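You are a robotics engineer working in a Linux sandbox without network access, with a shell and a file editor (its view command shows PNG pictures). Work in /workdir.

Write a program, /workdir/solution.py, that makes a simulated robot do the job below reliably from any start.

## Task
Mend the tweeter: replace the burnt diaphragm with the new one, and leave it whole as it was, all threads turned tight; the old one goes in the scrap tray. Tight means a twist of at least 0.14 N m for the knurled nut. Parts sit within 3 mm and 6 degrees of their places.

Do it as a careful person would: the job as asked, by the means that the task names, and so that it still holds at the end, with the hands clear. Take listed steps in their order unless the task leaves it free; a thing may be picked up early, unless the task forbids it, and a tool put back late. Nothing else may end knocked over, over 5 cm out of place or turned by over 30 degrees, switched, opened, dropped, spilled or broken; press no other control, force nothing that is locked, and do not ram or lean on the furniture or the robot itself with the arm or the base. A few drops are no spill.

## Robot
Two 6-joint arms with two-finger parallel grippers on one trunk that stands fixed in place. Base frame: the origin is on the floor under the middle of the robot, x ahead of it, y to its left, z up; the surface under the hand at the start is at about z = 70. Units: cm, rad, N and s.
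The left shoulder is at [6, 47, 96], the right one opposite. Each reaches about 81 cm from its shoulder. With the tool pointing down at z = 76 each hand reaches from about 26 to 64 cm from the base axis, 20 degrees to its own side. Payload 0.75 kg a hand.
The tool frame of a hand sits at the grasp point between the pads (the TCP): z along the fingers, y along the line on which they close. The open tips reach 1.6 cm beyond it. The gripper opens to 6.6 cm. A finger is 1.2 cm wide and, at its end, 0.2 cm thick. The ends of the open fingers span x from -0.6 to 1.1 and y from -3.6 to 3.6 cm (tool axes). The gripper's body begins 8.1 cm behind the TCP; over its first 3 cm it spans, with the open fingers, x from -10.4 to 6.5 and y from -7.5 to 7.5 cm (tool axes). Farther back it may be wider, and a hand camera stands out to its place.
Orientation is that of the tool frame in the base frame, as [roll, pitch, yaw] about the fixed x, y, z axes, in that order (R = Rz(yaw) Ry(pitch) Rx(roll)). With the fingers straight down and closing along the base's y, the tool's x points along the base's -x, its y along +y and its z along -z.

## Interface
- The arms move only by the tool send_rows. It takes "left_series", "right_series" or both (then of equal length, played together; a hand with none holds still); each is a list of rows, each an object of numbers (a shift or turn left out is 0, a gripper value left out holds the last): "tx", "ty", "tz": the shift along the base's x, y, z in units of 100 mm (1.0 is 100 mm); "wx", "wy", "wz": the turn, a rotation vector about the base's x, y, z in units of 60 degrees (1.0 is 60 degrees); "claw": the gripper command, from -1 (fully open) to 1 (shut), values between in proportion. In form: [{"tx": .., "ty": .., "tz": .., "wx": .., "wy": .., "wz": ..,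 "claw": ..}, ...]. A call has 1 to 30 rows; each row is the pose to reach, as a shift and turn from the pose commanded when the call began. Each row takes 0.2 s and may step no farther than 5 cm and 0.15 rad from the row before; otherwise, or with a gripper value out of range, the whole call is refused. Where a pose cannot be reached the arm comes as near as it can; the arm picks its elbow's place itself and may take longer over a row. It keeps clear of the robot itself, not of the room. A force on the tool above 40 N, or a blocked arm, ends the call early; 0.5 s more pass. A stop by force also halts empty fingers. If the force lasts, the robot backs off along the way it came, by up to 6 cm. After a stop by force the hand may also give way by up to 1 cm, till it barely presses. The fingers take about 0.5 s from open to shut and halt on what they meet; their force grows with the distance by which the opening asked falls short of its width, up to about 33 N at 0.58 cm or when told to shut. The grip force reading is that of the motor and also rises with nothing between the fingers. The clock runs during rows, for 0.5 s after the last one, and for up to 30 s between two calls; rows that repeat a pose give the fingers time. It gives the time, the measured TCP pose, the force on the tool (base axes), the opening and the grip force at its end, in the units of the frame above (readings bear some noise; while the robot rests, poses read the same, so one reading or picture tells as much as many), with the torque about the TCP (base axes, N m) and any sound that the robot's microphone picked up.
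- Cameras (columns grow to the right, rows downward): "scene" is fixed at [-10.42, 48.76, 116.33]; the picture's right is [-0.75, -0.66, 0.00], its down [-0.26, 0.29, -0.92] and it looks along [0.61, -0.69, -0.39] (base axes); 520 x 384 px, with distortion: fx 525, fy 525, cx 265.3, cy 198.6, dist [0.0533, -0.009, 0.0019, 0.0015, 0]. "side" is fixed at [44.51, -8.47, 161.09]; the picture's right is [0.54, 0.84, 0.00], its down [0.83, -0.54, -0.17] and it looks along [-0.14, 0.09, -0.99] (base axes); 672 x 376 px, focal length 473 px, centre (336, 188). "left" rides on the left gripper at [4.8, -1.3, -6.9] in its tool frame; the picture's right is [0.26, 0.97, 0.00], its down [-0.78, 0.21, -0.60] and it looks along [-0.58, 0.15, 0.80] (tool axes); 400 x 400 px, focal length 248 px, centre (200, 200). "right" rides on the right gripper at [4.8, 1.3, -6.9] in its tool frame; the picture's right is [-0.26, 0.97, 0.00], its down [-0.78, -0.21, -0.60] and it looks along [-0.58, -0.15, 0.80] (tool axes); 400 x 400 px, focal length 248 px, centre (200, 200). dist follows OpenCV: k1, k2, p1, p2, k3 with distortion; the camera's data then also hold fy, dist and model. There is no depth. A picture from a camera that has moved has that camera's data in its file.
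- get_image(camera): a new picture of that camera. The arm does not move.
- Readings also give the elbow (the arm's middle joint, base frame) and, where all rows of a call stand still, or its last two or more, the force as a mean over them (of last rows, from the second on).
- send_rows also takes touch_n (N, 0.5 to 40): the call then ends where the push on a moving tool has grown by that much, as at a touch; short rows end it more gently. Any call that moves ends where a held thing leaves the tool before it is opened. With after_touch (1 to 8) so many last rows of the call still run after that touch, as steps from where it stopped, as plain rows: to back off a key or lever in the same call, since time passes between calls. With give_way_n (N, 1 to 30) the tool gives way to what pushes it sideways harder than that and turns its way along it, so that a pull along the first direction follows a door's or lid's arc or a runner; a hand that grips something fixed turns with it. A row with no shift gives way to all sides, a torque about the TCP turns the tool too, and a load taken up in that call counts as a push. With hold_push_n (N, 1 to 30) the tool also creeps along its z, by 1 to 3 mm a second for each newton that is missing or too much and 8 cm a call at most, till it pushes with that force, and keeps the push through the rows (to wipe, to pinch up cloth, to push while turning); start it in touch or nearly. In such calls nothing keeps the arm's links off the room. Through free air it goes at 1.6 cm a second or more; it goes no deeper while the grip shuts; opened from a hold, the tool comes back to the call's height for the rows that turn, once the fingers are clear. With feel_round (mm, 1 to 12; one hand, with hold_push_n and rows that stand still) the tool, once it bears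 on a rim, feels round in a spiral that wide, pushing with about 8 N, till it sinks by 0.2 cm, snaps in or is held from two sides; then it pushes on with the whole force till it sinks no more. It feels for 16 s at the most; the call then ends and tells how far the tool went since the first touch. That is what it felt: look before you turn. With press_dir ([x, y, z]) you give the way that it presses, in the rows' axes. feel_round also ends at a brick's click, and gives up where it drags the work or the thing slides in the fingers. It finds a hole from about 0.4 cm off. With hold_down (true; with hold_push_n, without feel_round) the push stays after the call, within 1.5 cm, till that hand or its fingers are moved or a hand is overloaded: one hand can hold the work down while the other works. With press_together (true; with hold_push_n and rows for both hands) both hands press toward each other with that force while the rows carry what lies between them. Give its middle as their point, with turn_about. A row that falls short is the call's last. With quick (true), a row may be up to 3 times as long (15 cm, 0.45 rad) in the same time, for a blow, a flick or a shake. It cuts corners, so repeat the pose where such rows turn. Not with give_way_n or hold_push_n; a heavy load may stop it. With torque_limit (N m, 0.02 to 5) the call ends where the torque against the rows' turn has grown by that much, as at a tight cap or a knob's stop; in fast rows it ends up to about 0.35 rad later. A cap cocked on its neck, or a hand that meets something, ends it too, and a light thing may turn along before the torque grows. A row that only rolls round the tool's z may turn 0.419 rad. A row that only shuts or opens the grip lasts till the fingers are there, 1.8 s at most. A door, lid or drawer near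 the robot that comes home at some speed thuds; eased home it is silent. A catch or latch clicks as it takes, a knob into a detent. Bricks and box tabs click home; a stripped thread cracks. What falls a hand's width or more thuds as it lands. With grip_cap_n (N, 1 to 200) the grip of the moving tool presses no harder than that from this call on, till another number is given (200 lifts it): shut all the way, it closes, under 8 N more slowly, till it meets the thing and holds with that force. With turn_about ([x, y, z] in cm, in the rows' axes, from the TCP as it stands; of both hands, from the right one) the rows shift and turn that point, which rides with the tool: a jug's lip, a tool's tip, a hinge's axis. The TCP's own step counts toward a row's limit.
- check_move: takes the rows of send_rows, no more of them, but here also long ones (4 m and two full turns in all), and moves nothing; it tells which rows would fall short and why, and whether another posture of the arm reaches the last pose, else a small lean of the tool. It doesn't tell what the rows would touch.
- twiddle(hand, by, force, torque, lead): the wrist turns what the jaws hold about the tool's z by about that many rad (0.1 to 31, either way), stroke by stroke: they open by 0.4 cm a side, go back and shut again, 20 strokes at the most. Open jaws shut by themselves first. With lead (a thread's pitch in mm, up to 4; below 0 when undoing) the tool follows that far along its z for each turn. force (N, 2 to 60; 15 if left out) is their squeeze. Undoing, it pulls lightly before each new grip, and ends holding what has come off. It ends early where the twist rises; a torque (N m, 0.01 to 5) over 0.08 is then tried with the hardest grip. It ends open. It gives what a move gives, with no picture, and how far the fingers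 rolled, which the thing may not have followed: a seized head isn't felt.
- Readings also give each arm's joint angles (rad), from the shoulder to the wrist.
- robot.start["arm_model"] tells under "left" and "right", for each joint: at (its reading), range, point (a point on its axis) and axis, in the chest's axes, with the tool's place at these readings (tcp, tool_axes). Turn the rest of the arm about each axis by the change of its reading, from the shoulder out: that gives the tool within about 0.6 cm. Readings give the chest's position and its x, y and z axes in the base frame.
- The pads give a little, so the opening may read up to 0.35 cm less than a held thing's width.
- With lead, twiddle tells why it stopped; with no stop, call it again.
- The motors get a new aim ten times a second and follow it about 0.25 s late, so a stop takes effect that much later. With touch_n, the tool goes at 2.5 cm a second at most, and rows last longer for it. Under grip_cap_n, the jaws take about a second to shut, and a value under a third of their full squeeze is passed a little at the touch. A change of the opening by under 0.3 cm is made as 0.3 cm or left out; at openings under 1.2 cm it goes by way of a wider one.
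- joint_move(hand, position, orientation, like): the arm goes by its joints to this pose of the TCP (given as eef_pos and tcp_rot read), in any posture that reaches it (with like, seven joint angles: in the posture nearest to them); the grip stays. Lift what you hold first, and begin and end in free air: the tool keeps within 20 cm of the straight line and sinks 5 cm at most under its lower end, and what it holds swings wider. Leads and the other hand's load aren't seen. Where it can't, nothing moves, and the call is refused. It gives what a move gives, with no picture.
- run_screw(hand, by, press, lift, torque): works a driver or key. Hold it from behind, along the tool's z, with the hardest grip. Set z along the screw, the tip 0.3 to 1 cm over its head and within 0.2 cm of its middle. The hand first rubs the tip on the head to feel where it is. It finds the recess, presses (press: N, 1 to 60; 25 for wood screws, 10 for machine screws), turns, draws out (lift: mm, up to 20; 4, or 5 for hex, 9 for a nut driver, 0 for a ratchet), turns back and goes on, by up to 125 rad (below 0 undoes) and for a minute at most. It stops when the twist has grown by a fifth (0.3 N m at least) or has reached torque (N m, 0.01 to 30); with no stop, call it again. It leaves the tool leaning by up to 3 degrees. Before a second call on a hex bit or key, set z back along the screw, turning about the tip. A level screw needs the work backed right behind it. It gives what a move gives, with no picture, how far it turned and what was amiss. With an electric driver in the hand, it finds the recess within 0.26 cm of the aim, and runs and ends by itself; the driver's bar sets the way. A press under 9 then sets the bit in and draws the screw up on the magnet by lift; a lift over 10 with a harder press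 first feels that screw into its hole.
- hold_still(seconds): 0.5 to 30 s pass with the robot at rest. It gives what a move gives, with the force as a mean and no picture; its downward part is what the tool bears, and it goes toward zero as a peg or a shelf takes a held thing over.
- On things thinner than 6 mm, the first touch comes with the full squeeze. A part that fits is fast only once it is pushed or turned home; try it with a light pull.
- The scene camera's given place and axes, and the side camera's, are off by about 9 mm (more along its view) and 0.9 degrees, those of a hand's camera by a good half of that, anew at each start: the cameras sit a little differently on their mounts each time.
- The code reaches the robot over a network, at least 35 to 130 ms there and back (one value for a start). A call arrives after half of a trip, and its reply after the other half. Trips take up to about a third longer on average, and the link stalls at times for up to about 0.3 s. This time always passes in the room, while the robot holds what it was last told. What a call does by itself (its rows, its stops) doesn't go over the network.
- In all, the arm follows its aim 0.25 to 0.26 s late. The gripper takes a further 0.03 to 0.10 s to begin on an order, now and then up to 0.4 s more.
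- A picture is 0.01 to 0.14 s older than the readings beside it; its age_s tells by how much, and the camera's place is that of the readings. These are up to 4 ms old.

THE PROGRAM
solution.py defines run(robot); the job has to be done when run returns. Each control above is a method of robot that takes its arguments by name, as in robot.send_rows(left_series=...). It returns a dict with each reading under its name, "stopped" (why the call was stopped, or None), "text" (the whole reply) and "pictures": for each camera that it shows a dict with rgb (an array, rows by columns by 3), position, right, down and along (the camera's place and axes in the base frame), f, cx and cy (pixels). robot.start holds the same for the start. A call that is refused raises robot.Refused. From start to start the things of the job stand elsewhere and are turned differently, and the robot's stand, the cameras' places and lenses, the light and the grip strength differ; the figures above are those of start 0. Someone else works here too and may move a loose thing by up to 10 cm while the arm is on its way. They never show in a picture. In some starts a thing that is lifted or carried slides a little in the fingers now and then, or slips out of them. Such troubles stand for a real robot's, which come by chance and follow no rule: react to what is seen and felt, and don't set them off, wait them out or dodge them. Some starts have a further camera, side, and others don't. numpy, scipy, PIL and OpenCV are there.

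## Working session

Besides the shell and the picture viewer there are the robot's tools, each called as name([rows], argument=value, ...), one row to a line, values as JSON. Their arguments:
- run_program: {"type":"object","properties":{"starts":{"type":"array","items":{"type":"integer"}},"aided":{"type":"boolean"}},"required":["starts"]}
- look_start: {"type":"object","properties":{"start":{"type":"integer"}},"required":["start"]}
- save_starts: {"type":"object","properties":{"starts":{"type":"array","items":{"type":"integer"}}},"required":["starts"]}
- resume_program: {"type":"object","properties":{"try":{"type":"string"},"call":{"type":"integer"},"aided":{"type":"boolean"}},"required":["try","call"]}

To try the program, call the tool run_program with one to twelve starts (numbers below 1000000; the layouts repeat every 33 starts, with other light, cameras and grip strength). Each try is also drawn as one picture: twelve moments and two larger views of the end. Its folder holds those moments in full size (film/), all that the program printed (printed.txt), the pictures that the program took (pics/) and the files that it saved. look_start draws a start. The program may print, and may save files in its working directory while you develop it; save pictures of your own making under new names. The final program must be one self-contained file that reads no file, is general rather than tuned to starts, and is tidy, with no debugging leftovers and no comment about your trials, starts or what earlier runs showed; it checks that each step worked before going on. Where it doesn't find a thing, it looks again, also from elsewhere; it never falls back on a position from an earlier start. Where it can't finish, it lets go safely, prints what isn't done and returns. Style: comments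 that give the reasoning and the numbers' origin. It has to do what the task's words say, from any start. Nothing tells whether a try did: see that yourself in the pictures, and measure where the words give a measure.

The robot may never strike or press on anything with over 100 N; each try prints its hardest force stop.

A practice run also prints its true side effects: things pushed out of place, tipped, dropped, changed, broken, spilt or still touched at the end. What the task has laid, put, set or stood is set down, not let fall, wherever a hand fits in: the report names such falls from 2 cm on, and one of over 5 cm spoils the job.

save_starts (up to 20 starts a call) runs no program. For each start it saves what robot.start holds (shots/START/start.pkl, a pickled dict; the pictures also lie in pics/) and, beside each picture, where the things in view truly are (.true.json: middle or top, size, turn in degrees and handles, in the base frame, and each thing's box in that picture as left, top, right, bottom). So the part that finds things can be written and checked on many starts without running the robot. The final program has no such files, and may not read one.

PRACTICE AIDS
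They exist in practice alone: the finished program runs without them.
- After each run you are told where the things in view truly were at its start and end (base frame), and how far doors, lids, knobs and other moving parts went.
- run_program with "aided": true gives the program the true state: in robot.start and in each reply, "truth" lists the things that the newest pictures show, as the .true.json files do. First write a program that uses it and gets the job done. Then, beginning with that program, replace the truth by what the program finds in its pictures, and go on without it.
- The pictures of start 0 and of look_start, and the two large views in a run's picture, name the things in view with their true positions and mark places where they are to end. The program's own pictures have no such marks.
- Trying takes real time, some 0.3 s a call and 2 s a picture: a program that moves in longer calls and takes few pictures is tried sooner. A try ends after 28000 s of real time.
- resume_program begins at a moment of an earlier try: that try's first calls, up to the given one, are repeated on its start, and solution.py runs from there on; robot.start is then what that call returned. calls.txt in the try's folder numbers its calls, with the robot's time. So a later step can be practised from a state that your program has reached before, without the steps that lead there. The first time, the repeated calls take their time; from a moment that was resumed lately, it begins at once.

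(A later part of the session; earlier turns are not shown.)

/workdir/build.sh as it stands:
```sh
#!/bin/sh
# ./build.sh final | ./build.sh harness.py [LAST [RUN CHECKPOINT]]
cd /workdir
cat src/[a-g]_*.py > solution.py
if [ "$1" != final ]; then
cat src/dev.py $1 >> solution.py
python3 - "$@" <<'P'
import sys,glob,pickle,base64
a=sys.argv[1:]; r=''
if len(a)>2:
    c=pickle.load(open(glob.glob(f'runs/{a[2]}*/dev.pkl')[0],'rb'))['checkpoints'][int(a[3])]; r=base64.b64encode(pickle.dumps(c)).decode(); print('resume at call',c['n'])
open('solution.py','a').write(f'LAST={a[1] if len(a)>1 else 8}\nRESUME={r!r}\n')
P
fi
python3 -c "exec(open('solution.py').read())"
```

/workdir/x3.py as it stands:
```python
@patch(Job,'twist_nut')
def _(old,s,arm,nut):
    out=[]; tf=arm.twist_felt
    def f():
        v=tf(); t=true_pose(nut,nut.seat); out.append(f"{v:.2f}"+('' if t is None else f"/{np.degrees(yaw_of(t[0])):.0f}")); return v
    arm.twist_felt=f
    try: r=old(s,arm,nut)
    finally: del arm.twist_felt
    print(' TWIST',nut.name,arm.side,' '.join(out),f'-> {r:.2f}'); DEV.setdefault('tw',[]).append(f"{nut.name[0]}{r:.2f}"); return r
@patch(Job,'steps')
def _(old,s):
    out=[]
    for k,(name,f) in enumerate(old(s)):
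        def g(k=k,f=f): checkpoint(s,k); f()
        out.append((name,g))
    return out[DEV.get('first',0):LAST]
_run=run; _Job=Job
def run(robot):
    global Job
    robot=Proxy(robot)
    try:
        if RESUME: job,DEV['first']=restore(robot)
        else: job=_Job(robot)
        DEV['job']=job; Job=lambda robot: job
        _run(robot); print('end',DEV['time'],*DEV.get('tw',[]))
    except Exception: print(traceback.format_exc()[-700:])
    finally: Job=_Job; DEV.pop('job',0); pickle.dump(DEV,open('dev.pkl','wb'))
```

run_program(starts=[16,2,3,4,5,6,7,11,13,15,18,24], aided=true)

```text
start 16: the program crashed; ended at 0 s after 0 calls; force stops 0; side effects: none; picture: runs/028_start16/film.png
truly, at the start (base frame, cm): new diaphragm middle [34.1, -17.8, 72.0], turned 37.0 degrees; black back cover middle [38.5, -2.0, 76.0], turned -90.0 degrees; knurled nut middle [38.5, 1.0, 77.5], turned -90.0 degrees; knurled nut middle [38.5, -5.0, 77.5], turned -90.0 degrees; burnt diaphragm middle [38.5, -2.0, 75.2], turned -90.0 degrees; scrap top [39.5, 13.0, 71.6], turned -90.0 degrees; driver magnet middle [38.5, -2.0, 74.6], turned -90.0 degrees; tweeter leaflet middle [56.0, -2.0, 84.5], turned -90.0 degrees; scrap tray middle [39.5, 13.0, 72.6], turned -90.0 degrees; small yellow t-shirt middle [36.2, -42.1, 72.6], its own corners (two of the hem, then the upper outer ends) [[38.0, -42.9, 70.1], [34.6, -37.1, 70.1], [32.4, -33.4, 70.5], [42.8, -49.4, 70.1]], the middle of its top edge [36.1, -30.6, 70.1], 24% lying open; service board middle [46.0, -2.0, 71.0], turned -90.0 degrees; paint brush middle [61.0, -38.0, 70.8], turned 5.0 degrees
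truly, at the end (base frame, cm): new diaphragm middle [34.1, -17.8, 72.0], turned 37.0 degrees; black back cover middle [38.5, -2.0, 76.0], turned -90.0 degrees; knurled nut middle [38.5, 1.0, 77.5], turned -90.0 degrees; knurled nut middle [38.5, -5.0, 77.5], turned -90.0 degrees; burnt diaphragm middle [38.5, -2.0, 75.2], turned -90.0 degrees; scrap top [39.5, 13.0, 71.6], turned -90.0 degrees; driver magnet middle [38.5, -2.0, 74.6], turned -90.0 degrees; tweeter leaflet middle [56.0, -2.0, 84.5], turned -90.0 degrees; scrap tray middle [39.5, 13.0, 72.6], turned -90.0 degrees; small yellow t-shirt middle [36.2, -42.1, 72.6], its own corners (two of the hem, then the upper outer ends) [[38.0, -42.9, 70.1], [34.6, -37.1, 70.1], [32.4, -33.4, 70.5], [42.8, -49.4, 70.1]], the middle of its top edge [36.1, -30.6, 70.1], 24% lying open; service board middle [46.0, -2.0, 71.0], turned -90.0 degrees; paint brush middle [61.0, -38.0, 70.8], turned 5.0 degrees
Traceback (most recent call last):
  File "solution.py", line 1928, in <module>
    _Job.steps=data_steps
    ^^^^
NameError: name '_Job' is not defined. Did you mean: 'Job'?

start 2: the program crashed; ended at 0 s after 0 calls; force stops 0; side effects: none; picture: runs/028_start2/film.png
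truly, at the start (base frame, cm): new diaphragm middle [39.2, -7.3, 72.0], turned -97.0 degrees; black back cover middle [43.5, 8.0, 76.0], turned -90.0 degrees; knurled nut middle [43.5, 11.0, 77.5], turned -90.0 degrees; knurled nut middle [43.5, 5.0, 77.5], turned -90.0 degrees; burnt diaphragm middle [43.5, 8.0, 75.2], turned -90.0 degrees; scrap top [44.5, 23.0, 71.6], turned -90.0 degrees; scrap tray middle [44.5, 23.0, 72.6], turned -90.0 degrees; driver magnet middle [43.5, 8.0, 74.6], turned -90.0 degrees; tweeter leaflet middle [61.0, 8.0, 84.5], turned -90.0 degrees; service board middle [51.0, 8.0, 71.0], turned -90.0 degrees; small yellow t-shirt middle [41.2, -32.1, 72.6], its own corners (two of the hem, then the upper outer ends) [[43.0, -32.9, 70.1], [39.6, -27.0, 70.1], [37.4, -23.4, 70.5], [47.8, -39.4, 70.1]], the middle of its top edge [41.1, -20.6, 70.1], 24% lying open
truly, at the end (base frame, cm): new diaphragm middle [39.2, -7.3, 72.0], turned -97.0 degrees; black back cover middle [43.5, 8.0, 76.0], turned -90.0 degrees; knurled nut middle [43.5, 11.0, 77.5], turned -90.0 degrees; knurled nut middle [43.5, 5.0, 77.5], turned -90.0 degrees; burnt diaphragm middle [43.5, 8.0, 75.2], turned -90.0 degrees; scrap top [44.5, 23.0, 71.6], turned -90.0 degrees; scrap tray middle [44.5, 23.0, 72.6], turned -90.0 degrees; driver magnet middle [43.5, 8.0, 74.6], turned -90.0 degrees; tweeter leaflet middle [61.0, 8.0, 84.5], turned -90.0 degrees; service board middle [51.0, 8.0, 71.0], turned -90.0 degrees; small yellow t-shirt middle [41.2, -32.1, 72.6], its own corners (two of the hem, then the upper outer ends) [[43.0, -32.9, 70.1], [39.6, -27.0, 70.1], [37.4, -23.4, 70.5], [47.8, -39.4, 70.1]], the middle of its top edge [41.1, -20.6, 70.1],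 24% lying open
Traceback (most recent call last):
  File "solution.py", line 1928, in <module>
    _Job.steps=data_steps
    ^^^^
NameError: name '_Job' is not defined. Did you mean: 'Job'?

start 3: the program crashed; ended at 0 s after 0 calls; force stops 0; side effects: none; picture: runs/028_start3/film.png
truly, at the start (base frame, cm): new diaphragm middle [41.7, -1.8, 72.0], turned -152.0 degrees; black back cover middle [43.5, 8.0, 76.0], turned -90.0 degrees; knurled nut middle [43.5, 11.0, 77.5], turned -90.0 degrees; knurled nut middle [43.5, 5.0, 77.5], turned -90.0 degrees; burnt diaphragm middle [43.5, 8.0, 75.2], turned -90.0 degrees; scrap top [44.5, 23.0, 71.6], turned -90.0 degrees; driver magnet middle [43.5, 8.0, 74.6], turned -90.0 degrees; scrap tray middle [44.5, 23.0, 72.6], turned -90.0 degrees; tweeter leaflet middle [61.0, 8.0, 84.5], turned -90.0 degrees; service board middle [51.0, 8.0, 71.0], turned -90.0 degrees; small yellow t-shirt middle [41.2, -32.1, 72.6], its own corners (two of the hem, then the upper outer ends) [[43.0, -32.9, 70.1], [39.6, -27.0, 70.1], [37.4, -23.4, 70.5], [47.8, -39.4, 70.1]], the middle of its top edge [41.1, -20.6, 70.1], 24% lying open
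truly, at the end (base frame, cm): new diaphragm middle [41.7, -1.8, 72.0], turned -152.0 degrees; black back cover middle [43.5, 8.0, 76.0], turned -90.0 degrees; knurled nut middle [43.5, 11.0, 77.5], turned -90.0 degrees; knurled nut middle [43.5, 5.0, 77.5], turned -90.0 degrees; burnt diaphragm middle [43.5, 8.0, 75.2], turned -90.0 degrees; scrap top [44.5, 23.0, 71.6], turned -90.0 degrees; driver magnet middle [43.5, 8.0, 74.6], turned -90.0 degrees; scrap tray middle [44.5, 23.0, 72.6], turned -90.0 degrees; tweeter leaflet middle [61.0, 8.0, 84.5], turned -90.0 degrees; service board middle [51.0, 8.0, 71.0], turned -90.0 degrees; small yellow t-shirt middle [41.2, -32.1, 72.6], its own corners (two of the hem, then the upper outer ends) [[43.0, -32.9, 70.1], [39.6, -27.0, 70.1], [37.4, -23.4, 70.5], [47.8, -39.4, 70.1]], the middle of its top edge [41.1, -20.6, 70.1], 24% lying open
Traceback (most recent call last):
  File "solution.py", line 1928, in <module>
    _Job.steps=data_steps
    ^^^^
NameError: name '_Job' is not defined. Did you mean: 'Job'?

start 4: the program crashed; ended at 0 s after 0 calls; force stops 0; side effects: none; picture: runs/028_start4/film.png
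truly, at the start (base frame, cm): new diaphragm middle [38.2, -20.3, 72.0], turned -13.0 degrees; black back cover middle [38.5, -2.0, 76.0], turned -90.0 degrees; knurled nut middle [38.5, 1.0, 77.5], turned -90.0 degrees; knurled nut middle [38.5, -5.0, 77.5], turned -90.0 degrees; burnt diaphragm middle [38.5, -2.0, 75.2], turned -90.0 degrees; scrap top [39.5, 13.0, 71.6], turned -90.0 degrees; scrap tray middle [39.5, 13.0, 72.6], turned -90.0 degrees; tweeter leaflet middle [56.0, -2.0, 84.5], turned -90.0 degrees; driver magnet middle [38.5, -2.0, 74.6], turned -90.0 degrees; service board middle [46.0, -2.0, 71.0], turned -90.0 degrees; small yellow t-shirt middle [36.2, -42.1, 72.6], its own corners (two of the hem, then the upper outer ends) [[38.0, -42.9, 70.1], [34.6, -37.1, 70.1], [32.4, -33.4, 70.5], [42.8, -49.4, 70.1]], the middle of its top edge [36.1, -30.6, 70.1], 24% lying open
truly, at the end (base frame, cm): new diaphragm middle [38.2, -20.3, 72.0], turned -13.0 degrees; black back cover middle [38.5, -2.0, 76.0], turned -90.0 degrees; knurled nut middle [38.5, 1.0, 77.5], turned -90.0 degrees; knurled nut middle [38.5, -5.0, 77.5], turned -90.0 degrees; burnt diaphragm middle [38.5, -2.0, 75.2], turned -90.0 degrees; scrap top [39.5, 13.0, 71.6], turned -90.0 degrees; scrap tray middle [39.5, 13.0, 72.6], turned -90.0 degrees; tweeter leaflet middle [56.0, -2.0, 84.5], turned -90.0 degrees; driver magnet middle [38.5, -2.0, 74.6], turned -90.0 degrees; service board middle [46.0, -2.0, 71.0], turned -90.0 degrees; small yellow t-shirt middle [36.2, -42.1, 72.6], its own corners (two of the hem, then the upper outer ends) [[38.0, -42.9, 70.1], [34.6, -37.1, 70.1], [32.4, -33.4, 70.5], [42.8, -49.4, 70.1]], the middle of its top edge [36.1, -30.6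, 70.1], 24% lying open
Traceback (most recent call last):
  File "solution.py", line 1928, in <module>
    _Job.steps=data_steps
    ^^^^
NameError: name '_Job' is not defined. Did you mean: 'Job'?

start 5: the program crashed; ended at 0 s after 0 calls; force stops 0; side effects: none; picture: runs/028_start5/film.png
truly, at the start (base frame, cm): new diaphragm middle [39.2, -19.7, 72.0], turned -3.0 degrees; black back cover middle [38.5, -2.0, 76.0], turned -90.0 degrees; knurled nut middle [38.5, 1.0, 77.5], turned -90.0 degrees; knurled nut middle [38.5, -5.0, 77.5], turned -90.0 degrees; burnt diaphragm middle [38.5, -2.0, 75.2], turned -90.0 degrees; scrap top [39.5, 13.0, 71.6], turned -90.0 degrees; scrap tray middle [39.5, 13.0, 72.6], turned -90.0 degrees; driver magnet middle [38.5, -2.0, 74.6], turned -90.0 degrees; tweeter leaflet middle [56.0, -2.0, 84.5], turned -90.0 degrees; service board middle [46.0, -2.0, 71.0], turned -90.0 degrees; small yellow t-shirt middle [36.2, -42.1, 72.6], its own corners (two of the hem, then the upper outer ends) [[38.0, -42.9, 70.1], [34.6, -37.1, 70.1], [32.4, -33.4, 70.5], [42.8, -49.4, 70.1]], the middle of its top edge [36.1, -30.6, 70.1], 24% lying open
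truly, at the end (base frame, cm): new diaphragm middle [39.2, -19.7, 72.0], turned -3.0 degrees; black back cover middle [38.5, -2.0, 76.0], turned -90.0 degrees; knurled nut middle [38.5, 1.0, 77.5], turned -90.0 degrees; knurled nut middle [38.5, -5.0, 77.5], turned -90.0 degrees; burnt diaphragm middle [38.5, -2.0, 75.2], turned -90.0 degrees; scrap top [39.5, 13.0, 71.6], turned -90.0 degrees; scrap tray middle [39.5, 13.0, 72.6], turned -90.0 degrees; driver magnet middle [38.5, -2.0, 74.6], turned -90.0 degrees; tweeter leaflet middle [56.0, -2.0, 84.5], turned -90.0 degrees; service board middle [46.0, -2.0, 71.0], turned -90.0 degrees; small yellow t-shirt middle [36.2, -42.1, 72.6], its own corners (two of the hem, then the upper outer ends) [[38.0, -42.9, 70.1], [34.6, -37.1, 70.1], [32.4, -33.4, 70.5], [42.8, -49.4, 70.1]], the middle of its top edge [36.1, -30.6, 70.1], 24% lying open
Traceback (most recent call last):
  File "solution.py", line 1928, in <module>
    _Job.steps=data_steps
    ^^^^
NameError: name '_Job' is not defined. Did you mean: 'Job'?

start 6: the program crashed; ended at 0 s after 0 calls; force stops 0; side effects: none; picture: runs/028_start6/film.png
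truly, at the start (base frame, cm): new diaphragm middle [37.1, -4.1, 72.0], turned 41.0 degrees; black back cover middle [38.5, 8.0, 76.0], turned -90.0 degrees; knurled nut middle [38.5, 11.0, 77.5], turned -90.0 degrees; knurled nut middle [38.5, 5.0, 77.5], turned -90.0 degrees; burnt diaphragm middle [38.5, 8.0, 75.2], turned -90.0 degrees; scrap top [39.5, 23.0, 71.6], turned -90.0 degrees; scrap tray middle [39.5, 23.0, 72.6], turned -90.0 degrees; driver magnet middle [38.5, 8.0, 74.6], turned -90.0 degrees; tweeter leaflet middle [56.0, 8.0, 84.5], turned -90.0 degrees; service board middle [46.0, 8.0, 71.0], turned -90.0 degrees; small yellow t-shirt middle [36.2, -32.1, 72.6], its own corners (two of the hem, then the upper outer ends) [[38.0, -32.9, 70.1], [34.6, -27.1, 70.1], [32.4, -23.4, 70.5], [42.8, -39.4, 70.1]], the middle of its top edge [36.1, -20.6, 70.1], 24% lying open
truly, at the end (base frame, cm): new diaphragm middle [37.1, -4.1, 72.0], turned 41.0 degrees; black back cover middle [38.5, 8.0, 76.0], turned -90.0 degrees; knurled nut middle [38.5, 11.0, 77.5], turned -90.0 degrees; knurled nut middle [38.5, 5.0, 77.5], turned -90.0 degrees; burnt diaphragm middle [38.5, 8.0, 75.2], turned -90.0 degrees; scrap top [39.5, 23.0, 71.6], turned -90.0 degrees; scrap tray middle [39.5, 23.0, 72.6], turned -90.0 degrees; driver magnet middle [38.5, 8.0, 74.6], turned -90.0 degrees; tweeter leaflet middle [56.0, 8.0, 84.5], turned -90.0 degrees; service board middle [46.0, 8.0, 71.0], turned -90.0 degrees; small yellow t-shirt middle [36.2, -32.1, 72.6], its own corners (two of the hem, then the upper outer ends) [[38.0, -32.9, 70.1], [34.6, -27.1, 70.1], [32.4, -23.4, 70.5], [42.8, -39.4, 70.1]], the middle of its top edge [36.1, -20.6, 70.1], 24%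 lying open
Traceback (most recent call last):
  File "solution.py", line 1928, in <module>
    _Job.steps=data_steps
    ^^^^
NameError: name '_Job' is not defined. Did you mean: 'Job'?

start 7: the program crashed; ended at 0 s after 0 calls; force stops 0; side effects: none; picture: runs/028_start7/film.png
truly, at the start (base frame, cm): new diaphragm middle [29.9, -11.5, 72.0], turned -20.0 degrees; black back cover middle [33.5, -2.0, 76.0], turned -90.0 degrees; knurled nut middle [33.5, 1.0, 77.5], turned -90.0 degrees; knurled nut middle [33.5, -5.0, 77.5], turned -90.0 degrees; burnt diaphragm middle [33.5, -2.0, 75.2], turned -90.0 degrees; scrap top [34.5, 13.0, 71.6], turned -90.0 degrees; scrap tray middle [34.5, 13.0, 72.6], turned -90.0 degrees; tweeter leaflet middle [51.0, -2.0, 84.5], turned -90.0 degrees; driver magnet middle [33.5, -2.0, 74.6], turned -90.0 degrees; service board middle [41.0, -2.0, 71.0], turned -90.0 degrees; small yellow t-shirt middle [31.2, -42.1, 72.6], its own corners (two of the hem, then the upper outer ends) [[33.0, -42.9, 70.1], [29.6, -37.1, 70.1], [27.4, -33.4, 70.5], [37.8, -49.4, 70.1]], the middle of its top edge [31.1, -30.6, 70.1], 24% lying open; paint brush middle [56.0, -38.0, 70.8], turned 5.0 degrees; sponge middle [69.4, -22.9, 71.6]
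truly, at the end (base frame, cm): new diaphragm middle [29.9, -11.5, 72.0], turned -20.0 degrees; black back cover middle [33.5, -2.0, 76.0], turned -90.0 degrees; knurled nut middle [33.5, 1.0, 77.5], turned -90.0 degrees; knurled nut middle [33.5, -5.0, 77.5], turned -90.0 degrees; burnt diaphragm middle [33.5, -2.0, 75.2], turned -90.0 degrees; scrap top [34.5, 13.0, 71.6], turned -90.0 degrees; scrap tray middle [34.5, 13.0, 72.6], turned -90.0 degrees; tweeter leaflet middle [51.0, -2.0, 84.5], turned -90.0 degrees; driver magnet middle [33.5, -2.0, 74.6], turned -90.0 degrees; service board middle [41.0, -2.0, 71.0], turned -90.0 degrees; small yellow t-shirt middle [31.2, -42.1, 72.6], its own corners (two of the hem, then the upper outer ends) [[33.0, -42.9, 70.1], [29.6, -37.1, 70.1], [27.4, -33.4, 70.5], [37.8, -49.4, 70.1]], the middle of its top edge [31.1, -30.6, 70.1], 24% lying open; paint brush middle [56.0, -38.0, 70.8], turned 5.0 degrees; sponge middle [69.4, -22.9, 71.6]
Traceback (most recent call last):
  File "solution.py", line 1928, in <module>
    _Job.steps=data_steps
    ^^^^
NameError: name '_Job' is not defined. Did you mean: 'Job'?

start 11: the program crashed; ended at 0 s after 0 calls; force stops 0; side effects: none; picture: runs/028_start11/film.png
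truly, at the start (base frame, cm): new diaphragm middle [37.8, -17.5, 72.0], turned 151.0 degrees; black back cover middle [38.5, 3.0, 76.0], turned -90.0 degrees; knurled nut middle [38.5, 6.0, 77.5], turned -90.0 degrees; knurled nut middle [38.5, 0.0, 77.5], turned -90.0 degrees; burnt diaphragm middle [38.5, 3.0, 75.2], turned -90.0 degrees; scrap top [35.5, 15.2, 71.6], turned 171.0 degrees; driver magnet middle [38.5, 3.0, 74.6], turned -90.0 degrees; scrap tray middle [35.5, 15.2, 72.6], turned 171.0 degrees; tweeter leaflet middle [56.0, 3.0, 84.5], turned -90.0 degrees; small yellow t-shirt middle [36.2, -37.1, 72.6], its own corners (two of the hem, then the upper outer ends) [[38.0, -37.9, 70.1], [34.6, -32.1, 70.1], [32.4, -28.4, 70.5], [42.8, -44.4, 70.1]], the middle of its top edge [36.1, -25.6, 70.1], 24% lying open; service board middle [46.0, 3.0, 71.0], turned -90.0 degrees; paint brush middle [61.0, -33.0, 70.8], turned 5.0 degrees
truly, at the end (base frame, cm): new diaphragm middle [37.8, -17.5, 72.0], turned 151.0 degrees; black back cover middle [38.5, 3.0, 76.0], turned -90.0 degrees; knurled nut middle [38.5, 6.0, 77.5], turned -90.0 degrees; knurled nut middle [38.5, 0.0, 77.5], turned -90.0 degrees; burnt diaphragm middle [38.5, 3.0, 75.2], turned -90.0 degrees; scrap top [35.5, 15.2, 71.6], turned 171.0 degrees; driver magnet middle [38.5, 3.0, 74.6], turned -90.0 degrees; scrap tray middle [35.5, 15.2, 72.6], turned 171.0 degrees; tweeter leaflet middle [56.0, 3.0, 84.5], turned -90.0 degrees; small yellow t-shirt middle [36.2, -37.1, 72.6], its own corners (two of the hem, then the upper outer ends) [[38.0, -37.9, 70.1], [34.6, -32.1, 70.1], [32.4, -28.4, 70.5], [42.8, -44.4, 70.1]], the middle of its top edge [36.1, -25.6, 70.1], 24%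 lying open; service board middle [46.0, 3.0, 71.0], turned -90.0 degrees; paint brush middle [61.0, -33.0, 70.8], turned 5.0 degrees
Traceback (most recent call last):
  File "solution.py", line 1928, in <module>
    _Job.steps=data_steps
    ^^^^
NameError: name '_Job' is not defined. Did you mean: 'Job'?

start 13: the program crashed; ended at 0 s after 0 calls; force stops 0; side effects: none; picture: runs/028_start13/film.png
truly, at the start (base frame, cm): new diaphragm middle [37.8, -21.6, 72.0], turned 17.0 degrees; black back cover middle [38.5, -2.0, 76.0], turned -90.0 degrees; knurled nut middle [38.5, 1.0, 77.5], turned -90.0 degrees; knurled nut middle [38.5, -5.0, 77.5], turned -90.0 degrees; burnt diaphragm middle [38.5, -2.0, 75.2], turned -90.0 degrees; scrap top [39.5, 13.0, 71.6], turned -90.0 degrees; scrap tray middle [39.5, 13.0, 72.6], turned -90.0 degrees; driver magnet middle [38.5, -2.0, 74.6], turned -90.0 degrees; tweeter leaflet middle [56.0, -2.0, 84.5], turned -90.0 degrees; small yellow t-shirt middle [36.2, -42.1, 72.6], its own corners (two of the hem, then the upper outer ends) [[38.0, -42.9, 70.1], [34.6, -37.1, 70.1], [32.4, -33.4, 70.5], [42.8, -49.4, 70.1]], the middle of its top edge [36.1, -30.6, 70.1], 24% lying open; service board middle [46.0, -2.0, 71.0], turned -90.0 degrees; paint brush middle [61.0, -38.0, 70.8], turned 5.0 degrees
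truly, at the end (base frame, cm): new diaphragm middle [37.8, -21.6, 72.0], turned 17.0 degrees; black back cover middle [38.5, -2.0, 76.0], turned -90.0 degrees; knurled nut middle [38.5, 1.0, 77.5], turned -90.0 degrees; knurled nut middle [38.5, -5.0, 77.5], turned -90.0 degrees; burnt diaphragm middle [38.5, -2.0, 75.2], turned -90.0 degrees; scrap top [39.5, 13.0, 71.6], turned -90.0 degrees; scrap tray middle [39.5, 13.0, 72.6], turned -90.0 degrees; driver magnet middle [38.5, -2.0, 74.6], turned -90.0 degrees; tweeter leaflet middle [56.0, -2.0, 84.5], turned -90.0 degrees; small yellow t-shirt middle [36.2, -42.1, 72.6], its own corners (two of the hem, then the upper outer ends) [[38.0, -42.9, 70.1], [34.6, -37.1, 70.1], [32.4, -33.4, 70.5], [42.8, -49.4, 70.1]], the middle of its top edge [36.1, -30.6, 70.1], 24% lying open; service board middle [46.0, -2.0, 71.0], turned -90.0 degrees; paint brush middle [61.0, -38.0, 70.8], turned 5.0 degrees
Traceback (most recent call last):
  File "solution.py", line 1928, in <module>
    _Job.steps=data_steps
    ^^^^
NameError: name '_Job' is not defined. Did you mean: 'Job'?

start 15: the program crashed; ended at 0 s after 0 calls; force stops 0; side effects: none; picture: runs/028_start15/film.png
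truly, at the start (base frame, cm): new diaphragm middle [33.9, -8.9, 72.0], turned -56.0 degrees; black back cover middle [38.5, 3.0, 76.0], turned -90.0 degrees; knurled nut middle [38.5, 6.0, 77.5], turned -90.0 degrees; knurled nut middle [38.5, 0.0, 77.5], turned -90.0 degrees; burnt diaphragm middle [38.5, 3.0, 75.2], turned -90.0 degrees; scrap top [39.5, 18.0, 71.6], turned -90.0 degrees; tweeter leaflet middle [56.0, 3.0, 84.5], turned -90.0 degrees; driver magnet middle [38.5, 3.0, 74.6], turned -90.0 degrees; scrap tray middle [39.5, 18.0, 72.6], turned -90.0 degrees; service board middle [46.0, 3.0, 71.0], turned -90.0 degrees; small yellow t-shirt middle [36.2, -37.1, 72.6], its own corners (two of the hem, then the upper outer ends) [[38.0, -37.9, 70.1], [34.6, -32.1, 70.1], [32.4, -28.4, 70.5], [42.8, -44.4, 70.1]], the middle of its top edge [36.1, -25.6, 70.1], 24% lying open; paint brush middle [61.0, -33.0, 70.8], turned 5.0 degrees
truly, at the end (base frame, cm): new diaphragm middle [33.9, -8.9, 72.0], turned -56.0 degrees; black back cover middle [38.5, 3.0, 76.0], turned -90.0 degrees; knurled nut middle [38.5, 6.0, 77.5], turned -90.0 degrees; knurled nut middle [38.5, 0.0, 77.5], turned -90.0 degrees; burnt diaphragm middle [38.5, 3.0, 75.2], turned -90.0 degrees; scrap top [39.5, 18.0, 71.6], turned -90.0 degrees; tweeter leaflet middle [56.0, 3.0, 84.5], turned -90.0 degrees; driver magnet middle [38.5, 3.0, 74.6], turned -90.0 degrees; scrap tray middle [39.5, 18.0, 72.6], turned -90.0 degrees; service board middle [46.0, 3.0, 71.0], turned -90.0 degrees; small yellow t-shirt middle [36.2, -37.1, 72.6], its own corners (two of the hem, then the upper outer ends) [[38.0, -37.9, 70.1], [34.6, -32.1, 70.1], [32.4, -28.4, 70.5], [42.8, -44.4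, 70.1]], the middle of its top edge [36.1, -25.6, 70.1], 24% lying open; paint brush middle [61.0, -33.0, 70.8], turned 5.0 degrees
Traceback (most recent call last):
  File "solution.py", line 1928, in <module>
    _Job.steps=data_steps
    ^^^^
NameError: name '_Job' is not defined. Did you mean: 'Job'?

start 18: the program crashed; ended at 0 s after 0 calls; force stops 0; side effects: none; picture: runs/028_start18/film.png
truly, at the start (base frame, cm): new diaphragm middle [35.0, -12.2, 72.0], turned 166.0 degrees; black back cover middle [38.5, 3.0, 76.0], turned -90.0 degrees; knurled nut middle [38.5, 6.0, 77.5], turned -90.0 degrees; knurled nut middle [38.5, 0.0, 77.5], turned -90.0 degrees; burnt diaphragm middle [38.5, 3.0, 75.2], turned -90.0 degrees; scrap top [39.5, 18.0, 71.6], turned -90.0 degrees; scrap tray middle [39.5, 18.0, 72.6], turned -90.0 degrees; driver magnet middle [38.5, 3.0, 74.6], turned -90.0 degrees; tweeter leaflet middle [56.0, 3.0, 84.5], turned -90.0 degrees; service board middle [46.0, 3.0, 71.0], turned -90.0 degrees; small yellow t-shirt middle [36.2, -37.1, 72.6], its own corners (two of the hem, then the upper outer ends) [[38.0, -37.9, 70.1], [34.6, -32.1, 70.1], [32.4, -28.4, 70.5], [42.8, -44.4, 70.1]], the middle of its top edge [36.1, -25.6, 70.1], 24% lying open
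truly, at the end (base frame, cm): new diaphragm middle [35.0, -12.2, 72.0], turned 166.0 degrees; black back cover middle [38.5, 3.0, 76.0], turned -90.0 degrees; knurled nut middle [38.5, 6.0, 77.5], turned -90.0 degrees; knurled nut middle [38.5, 0.0, 77.5], turned -90.0 degrees; burnt diaphragm middle [38.5, 3.0, 75.2], turned -90.0 degrees; scrap top [39.5, 18.0, 71.6], turned -90.0 degrees; scrap tray middle [39.5, 18.0, 72.6], turned -90.0 degrees; driver magnet middle [38.5, 3.0, 74.6], turned -90.0 degrees; tweeter leaflet middle [56.0, 3.0, 84.5], turned -90.0 degrees; service board middle [46.0, 3.0, 71.0], turned -90.0 degrees; small yellow t-shirt middle [36.2, -37.1, 72.6], its own corners (two of the hem, then the upper outer ends) [[38.0, -37.9, 70.1], [34.6, -32.1, 70.1], [32.4, -28.4, 70.5], [42.8, -44.4, 70.1]], the middle of its top edge [36.1, -25.6, 70.1], 24% lying open
Traceback (most recent call last):
  File "solution.py", line 1928, in <module>
    _Job.steps=data_steps
    ^^^^
NameError: name '_Job' is not defined. Did you mean: 'Job'?

start 24: the program crashed; ended at 0 s after 0 calls; force stops 0; side effects: none; picture: runs/028_start24/film.png
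truly, at the start (base frame, cm): new diaphragm middle [40.5, -19.9, 72.0], turned 158.0 degrees; black back cover middle [38.5, -2.0, 76.0], turned -90.0 degrees; knurled nut middle [38.5, 1.0, 77.5], turned -90.0 degrees; knurled nut middle [38.5, -5.0, 77.5], turned -90.0 degrees; burnt diaphragm middle [38.5, -2.0, 75.2], turned -90.0 degrees; scrap top [39.5, 13.0, 71.6], turned -90.0 degrees; scrap tray middle [39.5, 13.0, 72.6], turned -90.0 degrees; driver magnet middle [38.5, -2.0, 74.6], turned -90.0 degrees; tweeter leaflet middle [56.0, -2.0, 84.5], turned -90.0 degrees; small yellow t-shirt middle [36.2, -42.1, 72.6], its own corners (two of the hem, then the upper outer ends) [[38.0, -42.9, 70.1], [34.6, -37.1, 70.1], [32.4, -33.4, 70.5], [42.8, -49.4, 70.1]], the middle of its top edge [36.1, -30.6, 70.1], 24% lying open; service board middle [46.0, -2.0, 71.0], turned -90.0 degrees; paint brush middle [61.0, -38.0, 70.8], turned 5.0 degrees
truly, at the end (base frame, cm): new diaphragm middle [40.5, -19.9, 72.0], turned 158.0 degrees; black back cover middle [38.5, -2.0, 76.0], turned -90.0 degrees; knurled nut middle [38.5, 1.0, 77.5], turned -90.0 degrees; knurled nut middle [38.5, -5.0, 77.5], turned -90.0 degrees; burnt diaphragm middle [38.5, -2.0, 75.2], turned -90.0 degrees; scrap top [39.5, 13.0, 71.6], turned -90.0 degrees; scrap tray middle [39.5, 13.0, 72.6], turned -90.0 degrees; driver magnet middle [38.5, -2.0, 74.6], turned -90.0 degrees; tweeter leaflet middle [56.0, -2.0, 84.5], turned -90.0 degrees; small yellow t-shirt middle [36.2, -42.1, 72.6], its own corners (two of the hem, then the upper outer ends) [[38.0, -42.9, 70.1], [34.6, -37.1, 70.1], [32.4, -33.4, 70.5], [42.8, -49.4, 70.1]], the middle of its top edge [36.1, -30.6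, 70.1], 24% lying open; service board middle [46.0, -2.0, 71.0], turned -90.0 degrees; paint brush middle [61.0, -38.0, 70.8], turned 5.0 degrees
Traceback (most recent call last):
  File "solution.py", line 1928, in <module>
    _Job.steps=data_steps
    ^^^^
NameError: name '_Job' is not defined. Did you mean: 'Job'?
```

```bash
cd /workdir && head -3 x3.py && cat x3.py xd.py x10.py > /tmp/h.py && ./build.sh /tmp/h.py 11 && python3 -m pyflakes solution.py 2>/dev/null | head; echo built $?
```

```text
@patch(Job,'twist_nut')
def _(old,s,arm,nut):
    out=[]; tf=arm.twist_felt
built 0
```

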